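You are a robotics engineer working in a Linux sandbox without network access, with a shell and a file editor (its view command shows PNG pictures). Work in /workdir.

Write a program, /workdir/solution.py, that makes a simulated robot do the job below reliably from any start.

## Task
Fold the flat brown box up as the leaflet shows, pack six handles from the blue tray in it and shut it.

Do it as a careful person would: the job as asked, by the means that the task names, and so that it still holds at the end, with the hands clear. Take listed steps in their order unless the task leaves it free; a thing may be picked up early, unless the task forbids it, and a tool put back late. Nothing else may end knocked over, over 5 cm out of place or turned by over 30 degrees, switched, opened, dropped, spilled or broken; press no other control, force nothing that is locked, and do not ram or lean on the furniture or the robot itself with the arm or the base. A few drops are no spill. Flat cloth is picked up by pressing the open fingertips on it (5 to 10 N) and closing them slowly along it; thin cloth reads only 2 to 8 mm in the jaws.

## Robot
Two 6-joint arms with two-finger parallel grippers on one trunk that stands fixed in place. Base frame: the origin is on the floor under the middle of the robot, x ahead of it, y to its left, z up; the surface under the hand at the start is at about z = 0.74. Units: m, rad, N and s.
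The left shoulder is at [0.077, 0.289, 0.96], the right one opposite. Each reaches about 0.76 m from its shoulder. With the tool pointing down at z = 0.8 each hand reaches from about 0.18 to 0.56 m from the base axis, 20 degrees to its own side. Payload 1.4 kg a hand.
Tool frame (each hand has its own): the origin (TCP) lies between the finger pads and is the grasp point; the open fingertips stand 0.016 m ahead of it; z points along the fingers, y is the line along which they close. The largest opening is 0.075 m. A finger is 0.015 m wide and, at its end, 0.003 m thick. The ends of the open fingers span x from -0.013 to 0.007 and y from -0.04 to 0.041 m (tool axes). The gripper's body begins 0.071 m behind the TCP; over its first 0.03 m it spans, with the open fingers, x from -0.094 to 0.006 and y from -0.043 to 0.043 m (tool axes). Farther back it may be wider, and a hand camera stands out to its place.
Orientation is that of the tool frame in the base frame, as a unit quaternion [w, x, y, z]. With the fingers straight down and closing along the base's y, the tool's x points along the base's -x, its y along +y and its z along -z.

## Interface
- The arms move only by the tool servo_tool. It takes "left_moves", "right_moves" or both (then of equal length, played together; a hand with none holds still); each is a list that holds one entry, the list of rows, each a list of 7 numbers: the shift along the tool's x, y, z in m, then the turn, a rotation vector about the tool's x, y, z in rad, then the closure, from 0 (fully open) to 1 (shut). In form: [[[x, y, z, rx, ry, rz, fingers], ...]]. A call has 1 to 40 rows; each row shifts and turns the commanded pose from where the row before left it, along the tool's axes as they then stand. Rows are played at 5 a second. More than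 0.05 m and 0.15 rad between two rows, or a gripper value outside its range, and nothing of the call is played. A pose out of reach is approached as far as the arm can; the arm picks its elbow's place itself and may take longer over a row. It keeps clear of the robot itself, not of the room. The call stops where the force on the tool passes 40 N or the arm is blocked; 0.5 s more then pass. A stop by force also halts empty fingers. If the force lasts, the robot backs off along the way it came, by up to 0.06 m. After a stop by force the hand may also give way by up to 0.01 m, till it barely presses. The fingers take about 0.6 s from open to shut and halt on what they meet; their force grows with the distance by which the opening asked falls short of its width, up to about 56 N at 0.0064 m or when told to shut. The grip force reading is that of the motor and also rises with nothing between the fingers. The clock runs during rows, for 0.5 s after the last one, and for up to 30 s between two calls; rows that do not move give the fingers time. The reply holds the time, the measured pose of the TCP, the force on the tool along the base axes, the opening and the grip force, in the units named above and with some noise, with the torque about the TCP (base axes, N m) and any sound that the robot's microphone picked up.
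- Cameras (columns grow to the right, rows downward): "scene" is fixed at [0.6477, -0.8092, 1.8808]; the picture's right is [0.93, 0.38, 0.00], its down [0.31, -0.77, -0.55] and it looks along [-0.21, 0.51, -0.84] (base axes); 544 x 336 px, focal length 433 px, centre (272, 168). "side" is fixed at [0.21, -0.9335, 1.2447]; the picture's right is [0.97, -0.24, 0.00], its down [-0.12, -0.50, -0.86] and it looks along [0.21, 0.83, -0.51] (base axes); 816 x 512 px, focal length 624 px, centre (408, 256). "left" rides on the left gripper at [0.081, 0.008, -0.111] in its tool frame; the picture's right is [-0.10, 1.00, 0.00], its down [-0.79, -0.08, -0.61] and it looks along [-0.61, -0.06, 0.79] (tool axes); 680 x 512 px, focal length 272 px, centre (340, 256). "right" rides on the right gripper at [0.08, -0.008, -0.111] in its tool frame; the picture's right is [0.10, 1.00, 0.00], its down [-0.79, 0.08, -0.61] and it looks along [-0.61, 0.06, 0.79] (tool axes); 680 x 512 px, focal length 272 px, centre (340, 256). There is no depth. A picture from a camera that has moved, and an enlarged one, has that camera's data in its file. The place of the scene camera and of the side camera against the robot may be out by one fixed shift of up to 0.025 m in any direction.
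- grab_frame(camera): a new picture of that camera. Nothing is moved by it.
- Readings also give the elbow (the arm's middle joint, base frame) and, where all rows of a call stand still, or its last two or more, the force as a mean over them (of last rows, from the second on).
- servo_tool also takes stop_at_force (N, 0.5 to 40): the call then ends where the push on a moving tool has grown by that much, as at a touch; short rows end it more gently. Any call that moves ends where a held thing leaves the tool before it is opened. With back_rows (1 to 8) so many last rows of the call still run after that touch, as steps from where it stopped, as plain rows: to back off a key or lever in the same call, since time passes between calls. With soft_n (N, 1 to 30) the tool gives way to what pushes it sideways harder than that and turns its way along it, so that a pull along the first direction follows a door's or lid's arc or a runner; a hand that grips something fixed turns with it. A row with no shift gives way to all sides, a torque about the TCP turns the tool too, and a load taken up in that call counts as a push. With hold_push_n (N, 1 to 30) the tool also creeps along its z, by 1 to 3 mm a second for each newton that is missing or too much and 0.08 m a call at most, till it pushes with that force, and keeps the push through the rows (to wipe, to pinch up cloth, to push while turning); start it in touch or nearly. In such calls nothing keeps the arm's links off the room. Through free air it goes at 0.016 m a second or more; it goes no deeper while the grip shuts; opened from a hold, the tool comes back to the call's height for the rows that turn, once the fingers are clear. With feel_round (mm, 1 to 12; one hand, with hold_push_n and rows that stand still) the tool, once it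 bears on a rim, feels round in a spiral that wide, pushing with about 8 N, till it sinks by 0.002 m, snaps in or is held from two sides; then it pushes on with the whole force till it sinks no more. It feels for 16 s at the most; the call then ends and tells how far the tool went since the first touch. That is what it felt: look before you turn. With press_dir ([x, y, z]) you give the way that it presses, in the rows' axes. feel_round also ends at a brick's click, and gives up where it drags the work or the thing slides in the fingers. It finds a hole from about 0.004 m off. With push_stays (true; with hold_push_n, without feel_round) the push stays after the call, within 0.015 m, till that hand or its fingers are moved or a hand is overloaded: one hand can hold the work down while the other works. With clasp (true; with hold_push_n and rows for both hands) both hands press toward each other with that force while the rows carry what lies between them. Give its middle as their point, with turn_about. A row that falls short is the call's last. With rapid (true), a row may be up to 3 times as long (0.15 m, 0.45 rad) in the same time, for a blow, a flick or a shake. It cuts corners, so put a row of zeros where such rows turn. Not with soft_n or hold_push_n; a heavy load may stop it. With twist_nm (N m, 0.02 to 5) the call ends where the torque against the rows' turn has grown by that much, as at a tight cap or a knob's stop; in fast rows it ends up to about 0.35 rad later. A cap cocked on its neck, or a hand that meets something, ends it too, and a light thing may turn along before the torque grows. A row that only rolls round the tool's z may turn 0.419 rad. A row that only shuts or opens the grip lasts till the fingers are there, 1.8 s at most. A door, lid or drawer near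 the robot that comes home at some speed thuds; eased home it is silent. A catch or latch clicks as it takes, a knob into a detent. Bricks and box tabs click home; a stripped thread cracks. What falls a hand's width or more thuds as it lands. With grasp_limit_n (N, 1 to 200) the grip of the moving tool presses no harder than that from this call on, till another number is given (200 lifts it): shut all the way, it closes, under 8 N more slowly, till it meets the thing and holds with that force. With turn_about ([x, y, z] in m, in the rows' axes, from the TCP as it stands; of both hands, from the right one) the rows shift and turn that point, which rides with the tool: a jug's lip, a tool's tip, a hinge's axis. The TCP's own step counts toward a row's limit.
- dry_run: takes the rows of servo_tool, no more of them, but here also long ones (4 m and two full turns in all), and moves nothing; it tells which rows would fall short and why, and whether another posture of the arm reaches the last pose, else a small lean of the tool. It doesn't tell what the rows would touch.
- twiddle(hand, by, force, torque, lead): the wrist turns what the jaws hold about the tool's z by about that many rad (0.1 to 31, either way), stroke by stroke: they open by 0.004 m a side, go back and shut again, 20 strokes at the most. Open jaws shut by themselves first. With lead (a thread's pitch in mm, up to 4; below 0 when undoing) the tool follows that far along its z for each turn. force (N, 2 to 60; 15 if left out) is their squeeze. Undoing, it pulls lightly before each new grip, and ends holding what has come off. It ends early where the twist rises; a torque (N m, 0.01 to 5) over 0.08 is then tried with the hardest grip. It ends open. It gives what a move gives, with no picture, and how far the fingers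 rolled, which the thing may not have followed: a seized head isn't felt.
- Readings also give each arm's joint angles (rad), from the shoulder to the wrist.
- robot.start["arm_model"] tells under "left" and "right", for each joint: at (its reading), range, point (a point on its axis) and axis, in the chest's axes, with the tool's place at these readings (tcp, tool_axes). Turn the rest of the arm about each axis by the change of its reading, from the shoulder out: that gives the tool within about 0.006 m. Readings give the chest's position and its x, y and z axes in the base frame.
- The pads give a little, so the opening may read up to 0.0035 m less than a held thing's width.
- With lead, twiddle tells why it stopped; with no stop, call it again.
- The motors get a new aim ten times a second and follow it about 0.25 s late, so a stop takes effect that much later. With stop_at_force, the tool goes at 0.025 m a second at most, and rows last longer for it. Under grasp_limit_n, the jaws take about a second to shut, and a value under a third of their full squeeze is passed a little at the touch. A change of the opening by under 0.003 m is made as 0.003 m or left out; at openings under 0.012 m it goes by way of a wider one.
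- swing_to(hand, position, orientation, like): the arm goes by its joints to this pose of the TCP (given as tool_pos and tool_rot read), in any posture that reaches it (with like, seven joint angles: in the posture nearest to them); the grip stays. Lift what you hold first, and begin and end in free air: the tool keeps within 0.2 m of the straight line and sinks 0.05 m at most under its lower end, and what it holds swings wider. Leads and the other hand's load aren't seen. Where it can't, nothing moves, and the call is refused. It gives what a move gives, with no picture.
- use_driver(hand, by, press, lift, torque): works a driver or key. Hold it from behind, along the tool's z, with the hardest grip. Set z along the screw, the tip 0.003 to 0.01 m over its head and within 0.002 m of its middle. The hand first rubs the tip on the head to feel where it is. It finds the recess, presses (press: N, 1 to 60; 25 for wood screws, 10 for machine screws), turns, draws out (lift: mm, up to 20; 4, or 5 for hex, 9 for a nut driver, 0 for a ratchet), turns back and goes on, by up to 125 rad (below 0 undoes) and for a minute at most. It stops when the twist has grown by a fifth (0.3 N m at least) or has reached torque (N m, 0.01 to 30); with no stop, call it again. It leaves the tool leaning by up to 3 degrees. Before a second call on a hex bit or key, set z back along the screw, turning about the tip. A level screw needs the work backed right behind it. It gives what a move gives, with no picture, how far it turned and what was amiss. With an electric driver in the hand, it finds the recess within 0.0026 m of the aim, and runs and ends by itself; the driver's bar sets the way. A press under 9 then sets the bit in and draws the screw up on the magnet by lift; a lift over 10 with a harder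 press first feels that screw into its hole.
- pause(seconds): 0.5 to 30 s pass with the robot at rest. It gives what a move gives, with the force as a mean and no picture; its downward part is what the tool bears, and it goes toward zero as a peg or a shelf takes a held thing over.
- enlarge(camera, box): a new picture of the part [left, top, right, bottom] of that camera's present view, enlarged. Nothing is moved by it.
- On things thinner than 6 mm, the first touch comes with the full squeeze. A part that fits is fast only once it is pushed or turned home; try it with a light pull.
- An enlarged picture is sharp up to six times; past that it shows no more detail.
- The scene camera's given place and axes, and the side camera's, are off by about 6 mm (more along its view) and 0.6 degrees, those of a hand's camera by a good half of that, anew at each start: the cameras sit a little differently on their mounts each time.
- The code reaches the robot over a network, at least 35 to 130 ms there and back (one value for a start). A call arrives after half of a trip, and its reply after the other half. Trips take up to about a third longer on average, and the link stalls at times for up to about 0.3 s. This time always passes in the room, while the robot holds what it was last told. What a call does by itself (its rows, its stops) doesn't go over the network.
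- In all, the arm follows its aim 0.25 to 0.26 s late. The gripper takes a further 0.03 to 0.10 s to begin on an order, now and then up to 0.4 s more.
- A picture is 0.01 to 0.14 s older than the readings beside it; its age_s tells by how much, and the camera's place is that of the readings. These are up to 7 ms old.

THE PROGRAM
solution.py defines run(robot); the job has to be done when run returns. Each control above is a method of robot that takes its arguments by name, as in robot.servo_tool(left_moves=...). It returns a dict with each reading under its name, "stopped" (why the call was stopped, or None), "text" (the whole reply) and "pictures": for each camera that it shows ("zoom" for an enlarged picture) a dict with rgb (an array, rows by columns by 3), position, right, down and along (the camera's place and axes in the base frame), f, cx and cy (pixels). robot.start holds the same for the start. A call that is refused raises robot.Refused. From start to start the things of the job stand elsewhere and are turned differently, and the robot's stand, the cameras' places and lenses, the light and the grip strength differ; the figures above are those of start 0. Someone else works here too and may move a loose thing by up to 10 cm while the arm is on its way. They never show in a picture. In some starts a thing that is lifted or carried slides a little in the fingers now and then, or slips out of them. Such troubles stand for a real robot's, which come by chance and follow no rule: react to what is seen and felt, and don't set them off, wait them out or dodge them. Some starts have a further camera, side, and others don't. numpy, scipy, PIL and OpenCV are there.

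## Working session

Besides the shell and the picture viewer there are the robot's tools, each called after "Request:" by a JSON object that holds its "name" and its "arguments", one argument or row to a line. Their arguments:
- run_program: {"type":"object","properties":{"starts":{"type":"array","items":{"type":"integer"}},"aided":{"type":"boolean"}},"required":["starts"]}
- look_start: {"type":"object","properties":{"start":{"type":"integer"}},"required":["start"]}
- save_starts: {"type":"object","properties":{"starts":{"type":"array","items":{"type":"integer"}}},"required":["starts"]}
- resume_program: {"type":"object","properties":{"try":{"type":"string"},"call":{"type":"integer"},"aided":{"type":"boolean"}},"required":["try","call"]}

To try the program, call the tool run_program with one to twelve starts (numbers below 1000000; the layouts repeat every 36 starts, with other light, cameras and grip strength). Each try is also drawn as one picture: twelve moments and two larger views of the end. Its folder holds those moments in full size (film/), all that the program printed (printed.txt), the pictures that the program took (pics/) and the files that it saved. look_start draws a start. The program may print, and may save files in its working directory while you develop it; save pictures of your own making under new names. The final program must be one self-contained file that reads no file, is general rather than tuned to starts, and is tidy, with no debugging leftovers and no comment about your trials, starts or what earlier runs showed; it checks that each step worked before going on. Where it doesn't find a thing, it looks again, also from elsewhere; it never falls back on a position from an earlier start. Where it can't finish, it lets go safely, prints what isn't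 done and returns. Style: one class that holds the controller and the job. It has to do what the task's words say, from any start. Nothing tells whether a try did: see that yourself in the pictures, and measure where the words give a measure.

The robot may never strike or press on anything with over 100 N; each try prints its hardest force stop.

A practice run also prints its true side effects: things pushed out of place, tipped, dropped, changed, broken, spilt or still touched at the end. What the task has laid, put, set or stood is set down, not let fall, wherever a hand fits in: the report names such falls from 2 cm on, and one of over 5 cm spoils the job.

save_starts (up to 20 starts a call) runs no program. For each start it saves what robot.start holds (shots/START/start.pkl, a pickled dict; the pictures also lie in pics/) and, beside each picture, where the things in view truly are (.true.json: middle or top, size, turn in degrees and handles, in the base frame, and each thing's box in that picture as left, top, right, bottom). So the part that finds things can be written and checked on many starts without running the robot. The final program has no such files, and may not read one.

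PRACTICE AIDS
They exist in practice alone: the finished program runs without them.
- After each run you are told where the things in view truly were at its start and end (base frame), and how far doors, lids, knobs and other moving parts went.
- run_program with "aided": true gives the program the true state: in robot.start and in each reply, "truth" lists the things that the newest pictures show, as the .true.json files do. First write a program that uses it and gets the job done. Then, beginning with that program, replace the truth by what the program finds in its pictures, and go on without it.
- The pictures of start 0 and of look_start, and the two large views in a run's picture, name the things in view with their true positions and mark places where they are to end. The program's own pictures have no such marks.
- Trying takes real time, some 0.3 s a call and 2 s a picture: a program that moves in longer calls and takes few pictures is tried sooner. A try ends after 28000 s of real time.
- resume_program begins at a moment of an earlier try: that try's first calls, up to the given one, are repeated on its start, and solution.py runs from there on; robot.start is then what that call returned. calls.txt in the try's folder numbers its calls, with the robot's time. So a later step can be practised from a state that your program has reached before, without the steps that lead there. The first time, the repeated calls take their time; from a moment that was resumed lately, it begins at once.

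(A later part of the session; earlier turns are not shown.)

```bash
cd /workdir; sed -n 1,420p src/d_job.py
```

```text
    # ------------------------------------------------------------ where the fingers go

    @staticmethod
    def crease(name, along=0.0):
        """A frame on the table under a panel's crease, with x pointing out over the panel."""
        panel = PANELS[name]
        return pose(panel['point'] * [1, 1, 0], rot(UP * panel['way'])) @ pose(mm(0, along, 0))

    def fingers_at(self, name, stance, x, z, roll, width=0):
        """Puts the inner fingertip at (x, z) in a crease's frame, and the outer one roll degrees above it.

        A stance is a place along the crease, the side that the hand faces and its lean along the crease.
        Gives the tip pose, the inner fingertip's place and the opening.
        """
        (along, side, lean), R = stance, rot([0, -rad(roll), 0])
        crease = self.crease(name, along)
        middle = mm(x, 0, z + 6 * abs(np.sin(rad(lean)))) + R @ mm(width / 2, 0, 0)
        return crease @ pose(middle, R @ rot([rad(lean), 0, 0]) @ axes(-UP, [0, side, 0])), move(crease, mm(x, 0, z)), width

    def reach(self, hand, name, spots, leans, keys, **more):
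        """The stances at a crease in which a hand may go through the keys (x, z, roll and perhaps the opening)."""
        return Reach(hand, list(itertools.product(spots, (1, -1), leans)),
                     lambda stance: [self.fingers_at(name, stance, *key)[0] for key in keys],
                     lambda stance: abs(stance[2]) / 150 + abs(stance[0] - spots[0]) / 1000,
                     **dict(dict(card=self.card([NAMES[k] for k in carried_by(name)]), loaded=slice(1, None)), **more))

    def press_on(self, hand, tip, force):
        """Comes down slowly on something from just above it, and pushes with a force (box frame)."""
        force, height = A(force, float), (self.tip(hand)[2, 3] - tip[2, 3]) * 1000
        first = force * min(1, 9 / norm(force))
        self.go(hand, *[self.aim(hand, raised(tip, z)) for z in (10, 6, 3, 0, -3, -6) if z < height],
                *[self.aim(hand, tip, first * share) for share in (0.6, 1, 1)])
        if norm(force) > 9:
            self.go(hand, self.aim(hand, tip, (first + force) / 2), self.aim(hand, tip, force), rest=1)

    # ------------------------------------------------------------ holding and moving the box

    def pin_reach(self, spots, force, sweep=({},), leans=((0, 12), (0, 23), (0, 33), (-15, 20), (-15, 32), (-10, 40), (-25, 25))):
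        def tip(option):
            spot, lean, heading = option
            R = axes([-np.tan(rad(lean[0])), -np.tan(rad(lean[1])), -1], [np.cos(rad(heading)), np.sin(rad(heading)), 0])
            return pose(mm(*spot, 2.8 + 6 * abs(R[2, 0]) + 2.6 * abs(R[2, 1])), R)

        inland = {spot: move(self.B, mm(*spot, 0))[0] - self.table_edge for spot in spots}
        spots = [spot for spot in spots if inland[spot] >= min(0.022, max(inland.values()))]
        return Reach('left', list(itertools.product(spots, leans, (90, 135, 180, 225))),
                     lambda option: [tip(option), raised(tip(option), 45)], lambda option: norm(option[1]) / 400,
                     np.vstack([self.card(**angles) for angles in sweep]), None, force, slice(1))

    def rim_reach(self, keys=(), force=14):
        """The ways to hold the box down by its front wall's rim."""
        return self.reach('left', 'front', (0,), (0, -12, 12, -22, 22), ((-4, 53, -48), (6, 98, -48), *keys),
                          card=self.card(NAMES), force=(0, -force / 4, -force), loaded=slice(1))

    def pin(self, reach, option):
        """Holds the box down with the left hand's shut fingertips."""
        (tip, above), self.holder = reach.poses(option)[:2], 'left'
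        self.approach('left', above, 0)
        self.look('left')
        self.settle('left', raised(tip, 14))
        self.press_on('left', tip, reach.force)
        self.note('pinned', 'left')
        if norm(difference(self.tip('left'), tip)[:3]) > 0.013:
            raise Lost('the fingertips have slid off the box')

    def unpin(self):
        self.lift_off('left', 60)
        self.park('left')
        self.doubt(3, 1.5)

    def standing_sides(self):
        return [name for name in ('far side', 'near side') if self.angles[name] > 70]

    def hold_reach(self, hand, walls, spots, leans, places=(), force=(0, 0, 0), sweep=()):
        def tip(option):
            angle, middle = self.angles[option[0]], -3.4 if option[0] == 'front' else 0
            return self.fingers_at(option[0], option[1:], middle + 21 * np.cos(rad(angle)), 21, angle - 90)[0]

        return Reach(hand, list(itertools.product(walls, spots, (1, -1), leans)),
                     lambda option: [tip(option), raised(tip(option), 45)]
                     + [inv(self.B) @ place_pose(place) @ tip(option) for place in places],
                     lambda option: abs(option[3]) / 300 + abs(option[1] - spots[0]) / 500,
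                     np.vstack([self.card(FRONT if 'front' in walls else walls, **angles) for angles in sweep or [{}]]), 2, force, slice(1))

    def hold(self, reach, option):
        """Takes a wall between the fingers."""
        hand = self.holder = reach.hand
        self.approach(hand, raised(reach.poses(option)[0], 55), 36)
        self.look(hand)
        self.settle(hand, reach.poses(option)[0])
        self.grip(hand, 0, grasp_limit_n=50)
        self.note('hold', hand)
        if not 1 < self.gap(hand) < 12:
            raise Lost('no wall between the fingers')
        self.angles[option[0]] = 90
        self.grasp[hand] = reach.poses(option)[0]
        self.go(hand, self.aim(hand, self.grasp[hand]), rest=1)

    def let_go(self, hand, height=55):
        self.go(hand, self.aim(hand, self.tip(hand)))
        if 1 < self.gap(hand) < 30:
            self.grip(hand, 30)
        self.lift_off(hand, height)
        self.doubt(3, 1.5)

    def carry(self, place):
        """Draws the box over the table to another place: by a side wall, or else under a fingertip."""
        start, walls = self.state[-3:].copy(), self.standing_sides()
        count = int(norm((place - start) * [1, 1, 0.2]) / 0.01) + 1
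        along = lambda tip: [inv(self.B) @ place_pose(start + (place - start) * k / count) @ tip for k in range(count + 1)]
        if walls:
            reach = self.hold_reach('right', walls, (0, 20, -20), (0, -8, 8), [place])
            self.hold(reach, self.choose(reach))
            self.go('right', *[self.aim('right', tip) for tip in along(self.grasp['right'])], rest=1)
            self.state[-3:] = place
            self.settle('right', self.grasp['right'])
            self.let_go('right')
        else:
            at = lambda pitch: pose(mm(0, -20, 2.8 + pitch / 10), rot([0, -rad(pitch), 0]) @ axes(-UP, [-1, 0, 0]))
            tips = along(at(self.choose(Reach('right', (0, 12, 24, 36), lambda pitch: along(at(pitch)), lambda pitch: pitch / 200))))
            force = 8 * (0.4 * unit(tips[-1][:3, 3] - tips[0][:3, 3]) - UP)
            self.approach('right', raised(tips[0], 50), 0)
            self.look('right')
            self.settle('right', raised(tips[0], 14))
            self.press_on('right', tips[0], [0, 0, -8])
            self.go('right', *[self.aim('right', tip, force) for tip in tips])
            for _ in range(2):
                self.follow('right', tips[-1], tips[-1][:3, 3], 0, force, 2)
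            self.lift_off('right', 70)
            self.state[-3:] = place
        self.doubt(6, 3)
        self.look('right', reaches=ROUGH)
        self.note('off', 'right', 'carried', np.round(self.state[-3:] * [1000, 1000, 57.3]))

    # ------------------------------------------------------------ the side walls

    def side_reaches(self, name):
        """Nipping a side wall up, pushing it over, and holding the blank down meanwhile."""
        k = np.sign(PANELS[name]['point'][0])
        return [self.reach('right', name, (0, 25, -25), (0, -10, 10), ((-20, 40, -2, 75), (-20, 3, 26, 66))),
                self.reach('right', name, (0, 20, -20), (0, 10 * k, 20 * k),
                           ((53, 45, -4, -64), (50, 0, -4, -64), (20, 38, -2, -40), (-32, 14, 0, -40)), force=(-6 * k, 0, -3)),
                self.pin_reach(list(itertools.product((0, -20 * k, -40 * k), (45, 66, 84))), (2 * k, 0, -17),
                               [{name: angle} for angle in (60, 90, 115, 140)])]

    def nip_side(self, name, reach):
        """One finger stands on the base, the other one grips the flat wall's edge, and a roll of the hand bends it up."""
        def press(width, roll, force=19.5):
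            tip, at, _ = self.fingers_at(name, stance, -20, 2.8, roll, width)
            return self.aim('right', tip, self.crease(name)[:3, :3] @ [-force / 14, 0, -force], at + (tip[:3, 3] - at) * 0.8 * (roll < 0))

        stance, hover = self.choose(reach), lambda z: self.fingers_at(name, stance, -20, z, -2.2, FULL_WIDTH)[0]
        self.approach('right', hover(40), FULL_WIDTH)
        self.look('right')
        self.settle('right', hover(12))
        self.go('right', *[self.aim('right', hover(z)) for z in (9, 6, 3, 0, -3, -5)], *[press(FULL_WIDTH, -2.2, force) for force in (7, 13, 19.5)], rest=1)
        self.note('planted', 'right', name)
        self.go('right', press(68, -2.2), width=60, rest=1, grasp_limit_n=17)
        self.note('shut', 'right', name)
        self.play('right', [(press(68 - roll / 8, roll), 60) for roll in (5, 12, 19, 25, 29)]
                  + [(press(70, roll, force), 70) for roll, force in ((26, 17), (14, 12), (6, 6))])
        aslant = self.fingers_at(name, stance, -75, 50, 12, FULL_WIDTH)[0]
        self.go('right', *[self.toward('right', tip) for tip in (hover(20), hover(40), aslant)], width=FULL_WIDTH, rest=1)
        self.doubt(3, 1.5)
        self.look('right', [name])
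        self.note('off', 'right', 'nipped')

    def fold_side(self, name):
        """The left hand holds the blank down, while a right finger lifts a side wall by its edge and folds it right over."""
        nipping, pushing, pinning = self.side_reaches(name)
        self.arrange(WALL_STATION, slack=0.025 if self.standing_sides() else 0.2)
        if self.angles[name] < 9:
            return self.nip_side(name, nipping)
        crease = self.crease(name)[:3, :3]
        stance, spot = self.choose_both(pushing, pinning, lambda stance, spot: (spot[0][1] - stance[0] * crease[1, 1]) / 400)
        finger = lambda x, z, roll=-4, width=64: self.fingers_at(name, stance, x, z, roll, -width)[:2]
        push = lambda x, z, inward, up: self.aim('right', finger(x, z)[0], crease @ [-inward, 0, up], finger(x, z)[1])
        edge = lambda angle, below: (48 * np.cos(rad(angle)), max(0, 48 * np.sin(rad(angle)) - below))
        self.approach('right', finger(edge(self.angles[name], 0)[0] + 6, edge(self.angles[name], -25)[1])[0], 64)
        self.pin(pinning, spot)
        self.look('right')
        angle = self.angles[name]
        x, z = edge(angle, 12)
        self.settle('right', finger(x + 5, z + 9)[0])
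        self.go('right', *[push(x + 5, z + rise, 0, 0) for rise in (5, 2, -1)], push(x + 4, z, 0, -3 * (z == 0)))
        if angle < 45:
            self.go('right', *[push(x, z, inward, -2.5 * (z == 0)) for inward in (2, 4, 5.5, 5.5)],
                    *[push(*edge(a, 48 * np.sin(rad(angle)) - z), 5.5, 1) for a in np.linspace(angle, 55, 6)[1:]])
            self.note('st', 'right', 'lifted')
            self.angles[name] = 65
            self.doubt(3, 1.5)
            self.look('right', [name])
            if self.angles[name] < 35:
                raise Lost('the wall has not come up')
        for a, below, inward in ((62, 8, 4), (76, 11, 4.5), (90, 12, 5)):
            if a > self.angles[name]:
                self.follow('right', *finger(*edge(a, below), -2, 40), 40, crease @ [-inward, 0, 0])
        for a, force in ((105, 4.8), (120, 5.5), (133, 7), (143, 9), (144, 9.5)):
            self.follow('right', *finger(*behind((37,), (a,), 0, -100), 0, 40), 40, crease @ A([-np.sin(rad(a)), 0, np.cos(rad(a))]) * force, 3)
        self.note('st', 'right', 'over')
        self.wait(4)
        self.go('right', *[self.aim('right', finger(*behind((39,), (a,), 0, -100), 0, 40)[0], [0, 0, -force])
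                           for a, force in ((140, 4), (130, 2), (115, 0), (95, 0), (72, 0))])
        self.lift_off('right', 55)
        self.unpin()
        self.angles[name] = 82
        self.look('right', [name])
        self.note('off', 'right', name)

    # ------------------------------------------------------------ the ears, the wings and the flap

    def pinch(self, name, grasp, angle, **angles):
        """The tip pose that pinches a tab which is folded to this angle: at a point, facing a side and with a lean."""
        (point, side, lean), out, way = grasp, rot(UP * PANELS[name]['way'])[:, 0], A([*PINCHES[name][1], 0])
        M, c, s = panel_poses(np.eye(4), dict(self.angles, **angles, **{name: angle}))[name], np.cos(rad(lean)), np.sin(rad(lean))
        return M @ pose(mm(*point, 1.4), axes(way * c - out * s, side * (out * c + way * s)))

    def twist_reach(self, name, leads, ends, **angles):
        """The ways to pinch a tab, with the jaws turned ahead of it by one of the leads, and to turn it to one of the ends."""
        def poses(option):
            grasp, lead, end = option
            tips = [turn_about(pivot, shaft * rad(angle)) @ flat[grasp] for angle in np.linspace(now + lead, end, 7)]
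            return [tips[0] @ pose(mm(0, 0, -45))] + tips

        (points, _, leans), now = PINCHES[name], self.angles[name]
        parent = panel_poses(np.eye(4), dict(self.angles, **angles))[PANELS[name]['parent']]
        pivot, shaft = move(parent, PANELS[name]['point']), parent[:3, :3] @ PANELS[name]['axis']
        flat = {grasp: self.pinch(name, grasp, 0, **angles) for grasp in itertools.product(points, (1, -1), leans)}
        return Reach('right', list(itertools.product(flat, leads, ends)), poses,
                     lambda option: abs(option[0][2] - leans[0]) / 400 + option[1] / 120 + np.interp(ends[0] - option[2], (0, 7, 17, 77), (0, 0.1, 0.4, 0.7)),
                     self.card([name], **angles), None, (0, 0, -12 * (name in EARS)), slice(1, None), 0.001)

    def twist(self, name, twisting, pinning, **held):
        """The left hand holds the box down, while the right one pinches a tab and turns it past where it is to rest."""
        (grasp, lead, end), spot = self.choose_both(twisting, pinning)
        start = self.angles[name] + lead
        at = lambda angle, **angles: self.pinch(name, grasp, angle, **angles)
        before = lambda back: pose(at(self.angles[name])[:3, 3], at(start)[:3, :3]) @ pose(mm(0, 0, -back))
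        self.park('left')
        self.approach('right', before(50), 36)
        self.pin(pinning, spot)
        self.look('right')
        self.settle('right', before(30))
        self.settle('right', before(0))
        self.grip('right', 0, grasp_limit_n=40)
        self.note('pinch', 'right', name)
        pinched, rest = self.gap('right') > 1, self.angles[name]
        if pinched:
            bent = lambda angle: {hinge: np.interp(angle, [start, start + 40], [self.angles[hinge], held[hinge]]) for hinge in held}
            turn = lambda a, b, step: [self.aim('right', at(angle, **bent(angle)), twisting.force) for angle in np.r_[a:b:step, b]]
            self.go('right', *turn(start, end, 7.5))
            self.wait(5)
            self.note('over', 'right', name)
            rest = max(rest, 0.64 * (end - 13))
            self.go('right', *turn(end, max(rest, start), -8), self.aim('right', at(max(rest, start))), rest=1)
        self.grip('right', 25)
        self.go('right', *[self.toward('right', self.tip('right') @ pose(mm(0, 0, -back))) for back in (6, 25, 45)], rest=1)
        self.angles[name] = rest
        self.unpin()
        self.look('right', [name])
        self.angles[name] = min(self.angles[name], rest if pinched else np.inf)
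        self.note('off', 'right', name)

    def ear_reaches(self, name):
        return [self.twist_reach(name, (0, 15), (157, 150), **{PANELS[name]['parent']: 88}),
                self.pin_reach(((0, 160), (-55, 160), (-35, 163), (55, 160), (0, 135), (-55, 135)), (0, 0, -12))]

    def fold_ear(self, name):
        self.arrange(WALL_STATION, [(-88, 73), (-88, -73)] if 'near' in name else [(-58, 163)])
        self.twist(name, *self.ear_reaches(name), **{PANELS[name]['parent']: 88})

    def base_pin(self):
        return self.pin_reach(list(itertools.product((0, -25, 25), (15, -5, 35))), (0, 0, -13), leans=((0, 12), (0, 23), (-15, 20), (-28, 14)))

    def wing_reaches(self, name):
        return self.twist_reach(name, (0, 10, 20), (157, 151, *range(140, int(self.angles[name]) + 70, -10))), self.base_pin()

    def fold_wing(self, name):
        """A wing turns farther than the wrist, so it may take two goes; the near one needs room beside the trunk."""
        cramped = lambda choice: choice.free < -0.012 or choice.room < 0.08
        if 'far' in name:
            self.arrange(LID_STATION)
        elif self.shunned or any(cramped(self.rate(reach, 0)[0]) for reach in self.wing_reaches(name)):
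            self.arrange(WING_STATION, reaches=[self.base_pin()], slack=0.015)
        self.twist(name, *self.wing_reaches(name))

    def fold_flap(self):
        self.arrange(LID_STATION)
        held = dict(back=self.angles['back'] - 8, lid=self.angles['lid'] - 7)
        self.twist('flap', self.twist_reach('flap', (0, 10), (100,), **held), self.rim_reach(), **held)

    # ------------------------------------------------------------ the front wall

    def front_reaches(self, keys, curls, **more):
        walls = [name for name in ('near side', 'far side') if move(self.B, PANELS[name]['point'])[0] > self.table_edge]
        return [self.reach('left', 'front', (10,), (0, -12, 12, -20), keys, **more),
                self.hold_reach('right', walls, (0, 22, -22), (0, -10, 10, -20, 20), force=(0, 0, -19),
                                sweep=[dict(front=92, rim=curl, inner=curl) for curl in curls])]

    def raise_reaches(self):
        return self.front_reaches(((115, 8, -42), (87, 7, -42), (0, 73, -36)), (9,), checked=1, force=(0, -4, 0))

    def push_front(self, stance, front, rim, inner, short, roll, force):
        """One step with the shut fingers behind the inner wall."""
        total = rad(front + rim + inner)
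        place = self.fingers_at('front', stance, *behind((48.2, 6.8, 45), (front, rim, inner), short, roll), roll)
        self.follow('left', *place, force * A([0, -np.sin(total), np.cos(total)]))

    def raise_front(self):
        """The right hand tips the box, so that the left one gets under the front wall and can stand it up."""
        self.arrange(WALL_STATION, swept=[(u, 200) for u in (-30, -10, 10)], reaches=self.raise_reaches()[:1], slack=0.09)
        pushing, holding = self.raise_reaches()
        stance, wall = self.choose_both(pushing, holding)
        at = lambda x, z, roll=-42: self.fingers_at('front', stance, x, z, roll)[0]
        self.hold(holding, wall)
        self.approach('left', raised(at(115, 8), 40), 0)
        self.look('left')
        self.settle('left', at(115, 8))
        self.go('right', self.aim('right', turn_about(mm(0, -330, 0), [rad(4), 0, 0]) @ self.grasp['right']), rest=1)
        self.go('left', *[self.aim('left', at(x, 7)) for x in (100, 87)])
        self.press_on('right', self.grasp['right'], [0, 0, -19])
        for front in (18, 28, 42, 58, 74, 88):
            self.push_front(stance, front, 9, 7, np.interp(front, [18, 60], [15, 25]), np.interp(front, [20, 90], [-42, -36]), 1.5)
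        self.note('st', 'left')
        self.go('left', *[self.aim('left', at(x, z)) for x, z in ((20, 72), (55, 62), (85, 75), (90, 110))], rest=1)
        self.let_go('right')
        self.angles['front'] = 42
        self.look('left', ['front'])
        self.note('off', 'left')

    def roll_reaches(self):
        """Rolling the inner wall over, holding the box meanwhile, and squeezing the wall shut."""
        return [*self.front_reaches(((60, 70, -40), (-15, 73, -36, 40), (-31, 40, -22, 38)), (9, 20, 32, 45), card=self.card(FRONT), force=(0, -6, -6)),
                self.reach('left', 'front', (10,), (0, -12, 12, -20), ((-28, 16, 0, 30), (-8, 9, 0, 10), (-8, 60, -10, 10)), card=self.card(FRONT))]

    def roll_front(self):
        """Stands the front wall up, rolls the inner wall over the ears and squeezes its tabs into their slots."""
        self.arrange(LID_STATION, swept=[(u, 100) for u in (-30, -10, 10)], reaches=self.roll_reaches()[::2])
        rolling, holding, squeezing = self.roll_reaches()
        worth = {choice.option: choice.worth for choice in self.rate(squeezing, np.inf)}
        stance, wall = self.choose_both(rolling, holding, lambda stance, wall: -min(worth[stance], 0))
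        jaws = lambda x, z, roll, outer: self.fingers_at('front', stance, x, z, roll, (outer - x) / np.cos(rad(roll)))
        self.hold(holding, wall)
        front, rim, inner = (self.angles[name] for name in ('front', 'rim', 'inner'))
        curled = rim + inner > 70
        x, z = behind((48.2, 6.8, 45), (front, rim, inner), 25, -40)
        tip, _, width = jaws(-12, 62, -20, 52) if curled else jaws(x + 14, z - 2, -40, x + 14)
        self.approach('left', pose(mm(0, 0 if curled else 20, 40)) @ tip, width)
        self.look('left')
        self.press_on('right', self.grasp['right'], [0, 0, -19])
        self.settle('left', tip)
        if curled:
            for key, inward in (((-20, 58, -22, 36), 1.5), ((-27, 55, -26, 20), 2.5), ((-31, 52, -29, 9), 3.5)):
                self.follow('left', *jaws(*key), A([0, -inward, -1]), grasp_limit_n=50)
        else:
            for angle in (*np.arange(front + 6, 84, 15), 90):
                self.push_front(stance, angle, max(rim, 9), max(inner, 7), 25, np.interp(angle, [20, 90], [-42, -36]), 1.5)
            for _ in range(2):
                self.push_front(stance, 90, max(rim, 25), max(inner, 10), 23, -36, 5.5)
        for x, z, roll, outer, inward, down in ROLL_OVER[4 * curled:]:
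            self.follow('left', *jaws(x, z, roll, outer), A([0, -inward, -down]), 7, grasp_limit_n=50)
        self.note('st', 'left')
        self.extra['left'][:2] = 0
        self.follow('left', *jaws(*ROLL_OVER[-1][:4]), A([0, -1.5, -8.5]), 4)
        self.let_go('right')
        self.park('right')
        self.note('save')
        self.lock_front(stance)

    def lock_front(self, stance):
        """Squeezes the doubled front wall till its tabs stand over their slots; a slackening grip then draws them down into them."""
        jaws = lambda x, z, roll, outer: self.fingers_at('front', stance, x, z, roll, (outer - x) / np.cos(rad(roll)))
        for x, z, roll, outer, down in SQUEEZE:
            self.follow('left', *jaws(x, z, roll, outer), A([0, -1, -down]), 4, grasp_limit_n=50)
        self.note('st', 'left')
        for width, height, down in ((20, 9, 14), (14, 17, 17), (14, 17, 20)):
            upright = jaws(-3.4, height, 0, -3.4)[0]
            self.go('left', self.aim('left', self.centred(upright), [0, 0, -1]), width=width, rest=2)
            self.grip('left', 0, rest=3, grasp_limit_n=200)
            self.go('left', self.aim('left', self.centred(upright), [0, 0, -down]), rest=2)
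            self.note('st', 'left', self.clicks)
            for limit in (18, 12, 8):
                self.grip('left', 0, rest=4, grasp_limit_n=limit)
                self.note('st', 'left', limit, self.clicks)
                if self.clicks:
                    break
            if self.clicks:
                break
        self.go('left', self.aim('left', self.tip('left')), rest=1)
        self.grip('left', 36 if self.clicks else 68, rest=1)
        self.lift_off('left', 70)
        self.doubt(4, 2)
        self.angles.update(LOCKED)
        self.look('left', ['front', 'rim', 'inner'])
        self.note('off', 'left')
        if not self.clicks and self.angles['front'] > 80:
            pinning = self.rim_reach(force=19)
            self.pin(pinning, self.choose(pinning))
            self.note('rim', 'left', self.clicks)
            self.unpin()

    def centred(self, tip):
        """Takes the front wall to have gone along with the left hand, which was meant to be at this pose."""
        self.state[-3:-1] += self.B[:2, 1] * (self.tip('left')[1, 3] - tip[1, 3])
        return tip

    # ------------------------------------------------------------ the lid

    def push_lid(self, stance, back, lid, short, roll, force, slant=0):
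        """One step with the shut fingers behind the lid, short of the flap's end; a slanted push also draws it outward."""
        place, way = self.fingers_at('back', stance, *behind((48.2, 181.7), (back, lid), short, roll), roll), rad(back + lid - slant)
        self.follow('right', *place, force * A([0, np.sin(way), np.cos(way)]))

    def lid_reaches(self):
        return [self.reach('right', 'back', (0,), (0, -12, 12, -22), ((258, 8, -42), (222, 5, -42), (190, 65, -52), (75, 110, -62), (-60, 140, -55)), checked=1, force=(0, 2, 0)),
                self.hold_reach('left', ('front',), (0,), (0, -12, 12, -24, 24), force=(0, -2, -18))]

    def raise_lid(self):
        """The left hand tips the box, so that the right one gets under the lid and can fold it up with the back wall."""
```

```bash
cd /workdir; sed -n 420,790p src/d_job.py
```

```text
        """The left hand tips the box, so that the right one gets under the lid and can fold it up with the back wall."""
        pushing, holding = self.lid_reaches()
        self.arrange(LID_STATION, swept=[(0, -343), (0, 95)], reaches=(pushing, holding))
        stance, wall = self.choose_both(pushing, holding)
        at = lambda x, z, roll=-42: self.fingers_at('back', stance, x, z, roll)
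        self.approach('right', raised(at(258, 8)[0], 50), 0)
        self.look('right')
        self.hold(holding, wall)
        self.settle('right', at(258, 8)[0])
        self.go('left', self.aim('left', raised(turn_about(mm(0, 78, 0), [-rad(7), 0, 0]) @ self.grasp['left'], 1)), rest=1)
        self.go('right', *[self.aim('right', at(x, 7)[0]) for x in (243, 228, 212)])
        self.press_on('left', self.grasp['left'], [0, -2, -18])
        self.note('st', 'right')
        for step in SLIDE_UNDER:
            self.push_lid(stance, *step)
        self.note('st', 'right')
        for back in (27, 39, 51, 63, 74, 84, 86):
            self.push_lid(stance, back, 50, 154, back / 5 - 66, 3, 22)
        self.wait(3)
        self.go('right', *[self.aim('right', at(x, z, -52)[0]) for x, z in ((5, 66), (30, 58), (60, 48), (110, 60), (170, 90), (215, 120))], rest=1)
        self.let_go('left')
        self.angles.update(back=42, lid=20)
        self.inspect(LID)
        self.note('off', 'left')

    def open_lid(self):
        """Pushes a lid that leans over the box back again, while the left hand holds the box by its rim."""
        back, lid = self.angles['back'], self.angles['lid']
        keys = [(*behind((48.2, 142.3, 12), (back * share, lid * share, self.angles['flap']), 0, -100), 0) for share in (1, 0.85, 0.7, 0.55, 0.4, 0.25)]
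        keys = [(keys[0][0] - 25, keys[0][1] + 45, 0), (keys[0][0] - 25, keys[0][1], 0)] + keys
        pinning = self.rim_reach()
        stance, side = self.choose_both(self.reach('right', 'back', (0,), (0, -12, 12, -24, 24, -36, 36), keys, checked=1), pinning)
        self.park('right')
        self.pin(pinning, side)
        self.approach('right', self.fingers_at('back', stance, *keys[0])[0], 0)
        self.settle('right', self.fingers_at('back', stance, *keys[1])[0])
        for key in keys[2:]:
            self.follow('right', *self.fingers_at('back', stance, *key), A([0, -1, -0.5]), 2)
        self.wait(3)
        self.go('right', *[self.aim('right', self.fingers_at('back', stance, x - 10, z, roll)[0]) for x, z, roll in keys[:3:-1]])
        self.lift_off('right', 50)
        self.unpin()
        self.angles.update(back=back * 0.6, lid=lid * 0.6)
        self.inspect(LID)
        self.note('off', 'left')

    def astride(self, stance, lid):
        """One fingertip backs the upright back wall, and the other one holds the lid at an angle."""
        x, z = behind((48.2, np.interp(lid, (30, 66), (62, 56))), (90, lid), 0, -100)
        return self.fingers_at('back', stance, x + 1, z + 1, -deg(np.arctan2(z - 38.5, 0.4 - x)), np.hypot(z - 38.5, 0.4 - x))

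    def lower_lid(self, stance, lid, ahead, down):
        """One step with the lid, which is pressed down while the back wall is pushed ahead."""
        tip, at, width = self.astride(stance, lid)
        self.follow('right', tip, at, width, A([0, ahead, -down]), 2.5, A([*at[:2], 0.04]))

    def yielded(self, stance, lid):
        """How far the fingertip behind the back wall is ahead of its place."""
        tip, at, _ = self.astride(stance, lid)
        return move(self.tip('right') @ inv(tip), 2 * tip[:3, 3] - at)[1] - (2 * tip[:3, 3] - at)[1]

    def lid_angle(self):
        return self.angles['back'] + self.angles['lid']

    def on_flap(self, stance, lid, flap, length, off=0, shift=0):
        """The shut fingertips on the flap's outside, this far from its crease."""
        x, z = behind((48.2, 142.3, length), (90, lid, flap), 0, -100) + off * A([np.sin(rad(90 + lid + flap)), -np.cos(rad(90 + lid + flap))])
        return self.fingers_at('front', stance, -153 - x + 1.5 + shift * 1000, max(z, 55), -55)

    def on_rim(self, side, x, z, roll=-48):
        return self.fingers_at('front', side, x, z, roll)[0]

    def under_lid(self):
        """The fingertips' way down behind the leaning lid, to its lower end."""
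        angles = self.angles['back'], self.angles['lid']
        return [(behind((48.2, 142.3), angles, 0, -100)[0] + 28, 115, -60),
                *[(*behind((48.2, length), angles, 0, -100) + [20, 0], -60) for length in (70, 35)], (60, 34, -60)]

    def shut_reaches(self):
        keys = (*self.under_lid(), (47, 34, -60), (1, 38, -42), (-37, 98, -58, 72), (-69, 54, -13, 72))
        return [self.reach('right', 'back', (0,), (0, -12, 12), keys, checked=1, force=(0, 6, -4), loaded=slice(4, None)),
                self.rim_reach(((25, 135, -55), (-20, 100, -55), (-13, 58, -55)))]

    def shut_lid(self):
        """The right hand folds the lid down, while the left one holds the box and then tucks the flap in."""
        self.repeat('the lid is not open', 3, lambda: self.lid_angle() < 85, LID, self.open_lid)
        self.crease_flap()
        folding, pinning = self.shut_reaches()
        self.arrange(LID_STATION, reaches=(folding, pinning))
        stance, side = self.choose_both(folding, pinning)
        self.park('right')
        self.pin(pinning, side)
        way = [self.fingers_at('back', stance, *key)[0] for key in self.under_lid()]
        self.approach('right', way[0], 0)
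        self.go('right', *[self.aim('right', tip) for tip in way[1:]], rest=1)
        for x, z, roll, inward, up in STAND_UP:
            self.follow('right', *self.fingers_at('back', stance, x, z, roll), A([0, inward, up]))
        self.note('st', 'right')
        self.extra['right'] = np.zeros(3)
        for key in SPREADING:
            self.follow('right', *self.fingers_at('back', stance, *key), A([0, 2, -0.5]), 0.5)
        for step in LOWERING:
            self.lower_lid(stance, *step)
        self.extra['right'][:2] = 0
        self.lower_lid(stance, *LOWERING[-1])
        self.note('st', 'right')
        self.lift_off('left', 16)
        self.note('st', 'left')
        self.go('left', *[self.aim('left', self.on_rim(side, *key)) for key in ((35, 68), (45, 120, -55))], rest=1)
        self.doubt(6, 1.5)
        self.angles.update(back=88, lid=62)
        self.look('left', ['lid'])
        self.note('st', 'right', round(self.angles['back']), round(self.angles['lid']), round(self.yielded(stance, 66) * 1000))
        if self.lid_angle() < 135 or self.yielded(stance, 66) < -0.022:
            raise Lost('the lid does not stay down')
        self.note('save')
        self.tuck_flap(stance, side)

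    def tuck_flap(self, stance, side):
        """The left hand bends the flap in, which also pushes the box back against the right hand, and both lower the lid."""
        start, rest, slid = self.lid_angle() - 90, self.angles['flap'], -self.yielded(stance, 66)
        self.state[-3:-1] -= self.B[:2, 1] * slid
        ahead = slid - 0.048 * np.cos(rad(self.angles['back']))
        self.settle('left', self.on_flap(side, start, rest, 25, 16, ahead)[0])
        self.note('st', 'left')
        shift = 0
        for lid, flap in [(66, flap) for flap in (*np.arange(rest + 2, 100, 13), 106)] + [(lid, 128 - lid / 3) for lid in (66, 69, 72.5, 76, 79, 80)]:
            left = np.interp(flap - rest, (2, 41), (1, 0))
            length = np.interp(lid, (66, 72), (25, 17))
            tip, at, _ = self.on_flap(side, lid + (start - 66) * left, flap, length, 0, shift + (ahead - shift) * left)
            force = min(0.15 * (flap - rest), 6.5) * unit(mm(0, -76.5, 49.6) - at) - 0.8 * UP
            self.follow('left', tip, at, 0, force, 3)
            self.lower_lid(stance, lid + 3 * (flap > 100), 0.8 - 0.9 * force[1] * (1 - left), 2 + (flap > 100))
            shift = self.yielded(stance, lid + 3 * (flap > 100))
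            self.note('st', 'left', round(lid), round(flap), round(shift * 1000))
        self.note('save')
        self.lower_lid(stance, 80, 4.5, 3.5)
        self.go('left', self.aim('left', self.tip('left') @ pose(mm(0, 0, -4))), rest=1)
        self.lower_lid(stance, 82, 2, 4.5)
        self.go('left', *[self.aim('left', self.on_rim(side, x, z, -55)) for x, z in ((10, 66), (30, 100))], rest=1)
        self.note('st', 'right')
        for step in ((86, 2, 5), (89, 2, 5.5), (90, 2, 5.5)):
            self.lower_lid(stance, *step)
            self.note('st', 'right')
        self.note('save')
        self.go('right', self.aim('right', self.tip('right')), self.aim('right', pose(mm(0, -6, 8)) @ self.tip('right')))
        self.note('st', 'right')
        self.lift_off('right', 140)
        self.angles.update(back=88, lid=92, flap=87)
        self.inspect(LID)
        self.note('off', 'right')

    def press_lid(self):
        """Presses the lid home, where its flap has not gone all the way in."""
        pressing = self.reach('left', 'front', (0,), (0, -12, 12, -22, 22), ((-24, 59, -25), (-24, 100, -25)),
                              card=self.card(NAMES), force=(0, 0, -1), loaded=slice(1))
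        self.pin(pressing, self.choose(pressing))
        self.unpin()
        self.inspect(LID)
        self.note('off', 'left')

    # ------------------------------------------------------------ the handles

    def over_handle(self, centre, heading, pitch):
        """The tip pose (box frame) that holds a handle at this place and heading (base frame)."""
        R = rot(UP * heading) @ rot([0, -rad(pitch), 0]) @ axes(-UP, [-1, 0, 0])
        return inv(self.B) @ pose(centre, R) @ pose([0, 0, 0.004])

    def pick_reach(self, hand, handle):
        ways = [(handle[3] + np.pi * k, turn, pitch) for k in (-1, 0, 1) for turn in (0, -12, 12) for pitch in (0, 12, 24, 35, 43)]
        tip = lambda way: self.over_handle(handle[:3], way[0] + rad(way[1]), way[2])
        across = 4 * max(0, 0.25 - abs(handle[1] - PARK[HANDS[hand == 'left']][1, 3]))
        return Reach(hand, ways, lambda way: [tip(way), raised(tip(way), 55)], lambda way: way[2] / 400 + abs(way[1]) / 300 + across, self.card())

    def put_reach(self, hand, slot, pitches):
        tip = lambda pitch: self.over_handle(move(self.B, mm(*slot, 17.5)), self.state[-1], pitch)
        return Reach(hand, pitches, lambda pitch: [tip(pitch), raised(tip(pitch), 60)], lambda pitch: abs(pitch - pitches[0]) / 200, self.card())

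    def in_box(self, handle):
        return (abs(move(inv(self.B), handle[:3])[:2]) < [0.088, 0.078]).all()

    def plan_handle(self, handle, slot):
        """The hand that suits a handle and its place best, how it takes the handle and its pitch when laying it down."""
        plans = []
        for hand in HANDS:
            reach = self.pick_reach(hand, handle)
            for pitch in (0, 12, 24, 35, 43):
                take = self.rate(reach._replace(options=[way for way in reach.options if way[2] == pitch]), 0)[0]
                put = self.rate(self.put_reach(hand, slot, [p for p in (pitch, pitch - 12, pitch + 12) if p == pitch or -1 < p < 37]), 0)[0]
                plans.append((take.worth + put.worth, hand, take.option, put.option))
        self.note('plan', None, np.round(handle, 3), slot, max(plans))
        return max(plans)[1:]

    def set_down(self, hand, tip):
        self.settle(hand, raised(tip, 34))
        self.go(hand, *[self.aim(hand, raised(tip, z)) for z in (24, 15, 8, 4, 0, -3)], rest=1)
        self.note('put', hand)

    def pack_handle(self, handle, slot):
        """Takes a handle and lays it down at its place in the box, or back where it was if the box has moved."""
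        hand, way, pitch = self.plan_handle(handle, slot)
        self.chosen = [(hand, way)]
        self.park(HANDS[hand == 'left'])
        grasp = lambda: self.over_handle(handle[:3], way[0] + rad(way[1]), way[2])
        self.approach(hand, raised(grasp(), 28) @ pose(mm(0, 0, -45)), 60)
        view = self.picture(hand)
        near = min(find_handles(view, *self.cameras([view])), key=lambda found: norm(found[:2] - handle[:2]), default=None)
        if near is None or norm(near[:2] - handle[:2]) > 0.045:
            return self.loose.clear()
        turn = (near[3] - handle[3] + np.pi / 2) % np.pi - np.pi / 2
        if abs(turn) > 0.6 or norm(near[:2] - handle[:2]) > 0.025:
            return self.loose.insert(0, near)
        handle, way = near, (way[0] + turn, *way[1:])
        self.grip(hand, 38 if self.in_box(handle) else 56)
        self.settle(hand, raised(grasp(), 26))
        self.settle(hand, grasp())
        self.grip(hand, 0, grasp_limit_n=25)
        self.note('took', hand)
        holding, lay = lambda: 21 < self.gap(hand) < 34, self.put_reach(hand, slot, [pitch]).poses
        try:
            if holding():
                self.lift_off(hand, 30)
                self.approach(hand, lay(pitch)[1], 0, TABLE + 0.085)
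                self.look(hand)
        except Lost:
            if holding():
                self.approach(hand, raised(grasp(), 55), 0, TABLE + 0.085)
                self.set_down(hand, grasp())
            raise
        else:
            if holding():
                self.set_down(hand, lay(pitch)[0])
            else:
                self.loose.clear()
        finally:
            self.grip(hand, max(34, self.gap(hand) + 7), rest=1)
            self.lift_off(hand, 60)

    def count_handles(self):
        """Looks into the box: which places in it are empty, and which handles lie askew in it."""
        def misplaced(handle, slot):
            turn = (handle[3] - self.state[-1] + np.pi / 2) % np.pi - np.pi / 2
            return max(*abs(move(inv(self.B), handle[:3])[:2] - mm(*slot)) / [0.015, 0.008], abs(turn) / 0.4)

        view = self.view_from('right', (30, 0, 150), 0, 0)
        self.doubt(2, 1)
        self.accept([view], self.interpret([view], self.state[-3:], (), CLOSE))
        inside = [handle for handle in find_handles(view, *self.cameras([view])) if self.in_box(handle)]
        self.note('inside', None, *[np.round([*move(inv(self.B), h[:3])[:2] * 1000, deg(h[3] - self.state[-1])]) for h in inside])
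        leeway = 1.8 if len(inside) >= 6 else 1
        self.empty = [slot for slot in SLOTS if all(misplaced(handle, slot) > leeway for handle in inside)]
        self.askew = [handle for handle in inside if all(misplaced(handle, slot) > leeway for slot in SLOTS)]

    def search_handles(self):
        """The handles outside the box, those in the tray first, from the first view that shows any."""
        for hand, x, y, pitch in (('left', 0.42, 0.14, 15), ('left', 0.31, 0.14, 0), ('left', 0.44, 0.3, 20), ('right', 0.42, -0.25, 15),
                                  ('right', 0.3, -0.2, 0), ('left', 0.44, -0.02, 25)):
            self.park(HANDS[hand == 'left'])
            view, C = self.overlook(hand, x, y, pitch)
            around = lambda handle: pixels(view, C, handle[:3] + mm(*itertools.product((-30, 0, 30), (-30, 0, 30), (-15,))))
            found = [handle for handle in find_handles(view, C) if not self.in_box(handle) and handle[0] < 0.75 and abs(handle[1]) < 0.6]
            if found:
                return sorted(found, key=lambda handle: handle[0] + (sample(view['blue'], around(handle), 0).sum() < 2))
        raise Unfinished('no further handle is found')

    def pack_next(self):
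        self.count_handles()
        if self.empty:
            self.arrange(LID_STATION)
            self.loose = self.loose or ([] if self.askew else self.search_handles())
            self.pack_handle(self.askew[0] if self.askew else self.loose.pop(0), self.empty[0])

    # ------------------------------------------------------------ the job

    def repeat(self, failure, tries, done, hinges, step, *arguments):
        """Does a step until it shows as done; where the box is not as expected, lets go and looks for it first."""
        while not done():
            tries -= 1
            if tries < 0:
                raise Unfinished(failure)
            try:
                step(*arguments)
            except Lost as trouble:
                self.note('lost', None, trouble)
                self.shunned.update(self.chosen)
                self.clear()
                self.inspect(hinges)
            self.note('save')
        self.shunned.clear()

    def clear(self):
        """Lets go of the box, with the hand that holds it last, and takes both hands away."""
        for leave in (lambda hand: self.tip(hand)[2, 3] < 0.11 and self.let_go(hand, 80), self.park):
            for hand in sorted(HANDS, key=lambda hand: hand == self.holder) * 2:
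                try:
                    leave(hand)
                except Lost:
                    self.note('lost', None, 'while clearing')

    def begin(self):
        self.inspect(())
        for hand, views in CALIBRATION.items():
            self.repeat('the blank is not seen well enough', 3, lambda: hand in self.calibrated, (), self.calibrate, hand, *views)
        self.survey()

    def fold(self):
        up = lambda name, angle: lambda: self.angles[name] > angle
        for name in ('near side', 'far side'):
            self.repeat('the %s does not stay up' % name, 9, up(name, 77), [name], self.fold_side, name)
        for name in EARS:
            self.repeat('the %s does not stay in' % name, 5, up(name, 84), PANELS[name]['chain'], self.fold_ear, name)
        self.repeat('the front wall is not raised', 4, up('front', 28), FRONT[:3], self.raise_front)
        self.repeat('the front wall is not locked', 5, lambda: self.angles['front'] > 80 and self.clicks, FRONT[:3], self.roll_front)
        self.angles.update(LOCKED)
        self.repeat('the back wall is not raised', 4, up('back', 25), LID, self.raise_lid)
        for name in ('far wing', 'near wing'):
            self.repeat('the %s does not stay in' % name, 6, up(name, 85), PANELS[name]['chain'], self.fold_wing, name)
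        self.crease_flap()

    def crease_flap(self):
        self.repeat('the flap is not creased', 4, lambda: self.angles['flap'] > 42, LID, self.fold_flap)

    def pack(self):
        self.repeat('not all six handles are in the box', 18, lambda: not self.empty, (), self.pack_next)

    def shut(self):
        self.repeat('the lid is not shut', 5, lambda: self.lid_angle() > 172, LID, self.shut_lid)
        self.repeat('the lid stays a little ajar', 2, lambda: self.lid_angle() > 176, LID, self.press_lid)

    def work(self):
        try:
            for stage in (self.begin, self.fold, self.pack, self.shut):
                stage()
            print('The box is folded, holds the six handles and is shut.')
        except (Unfinished, Lost, self.robot.Refused) as failure:
            print('The job is not done: %s.' % failure)
        finally:
            self.clear()
```

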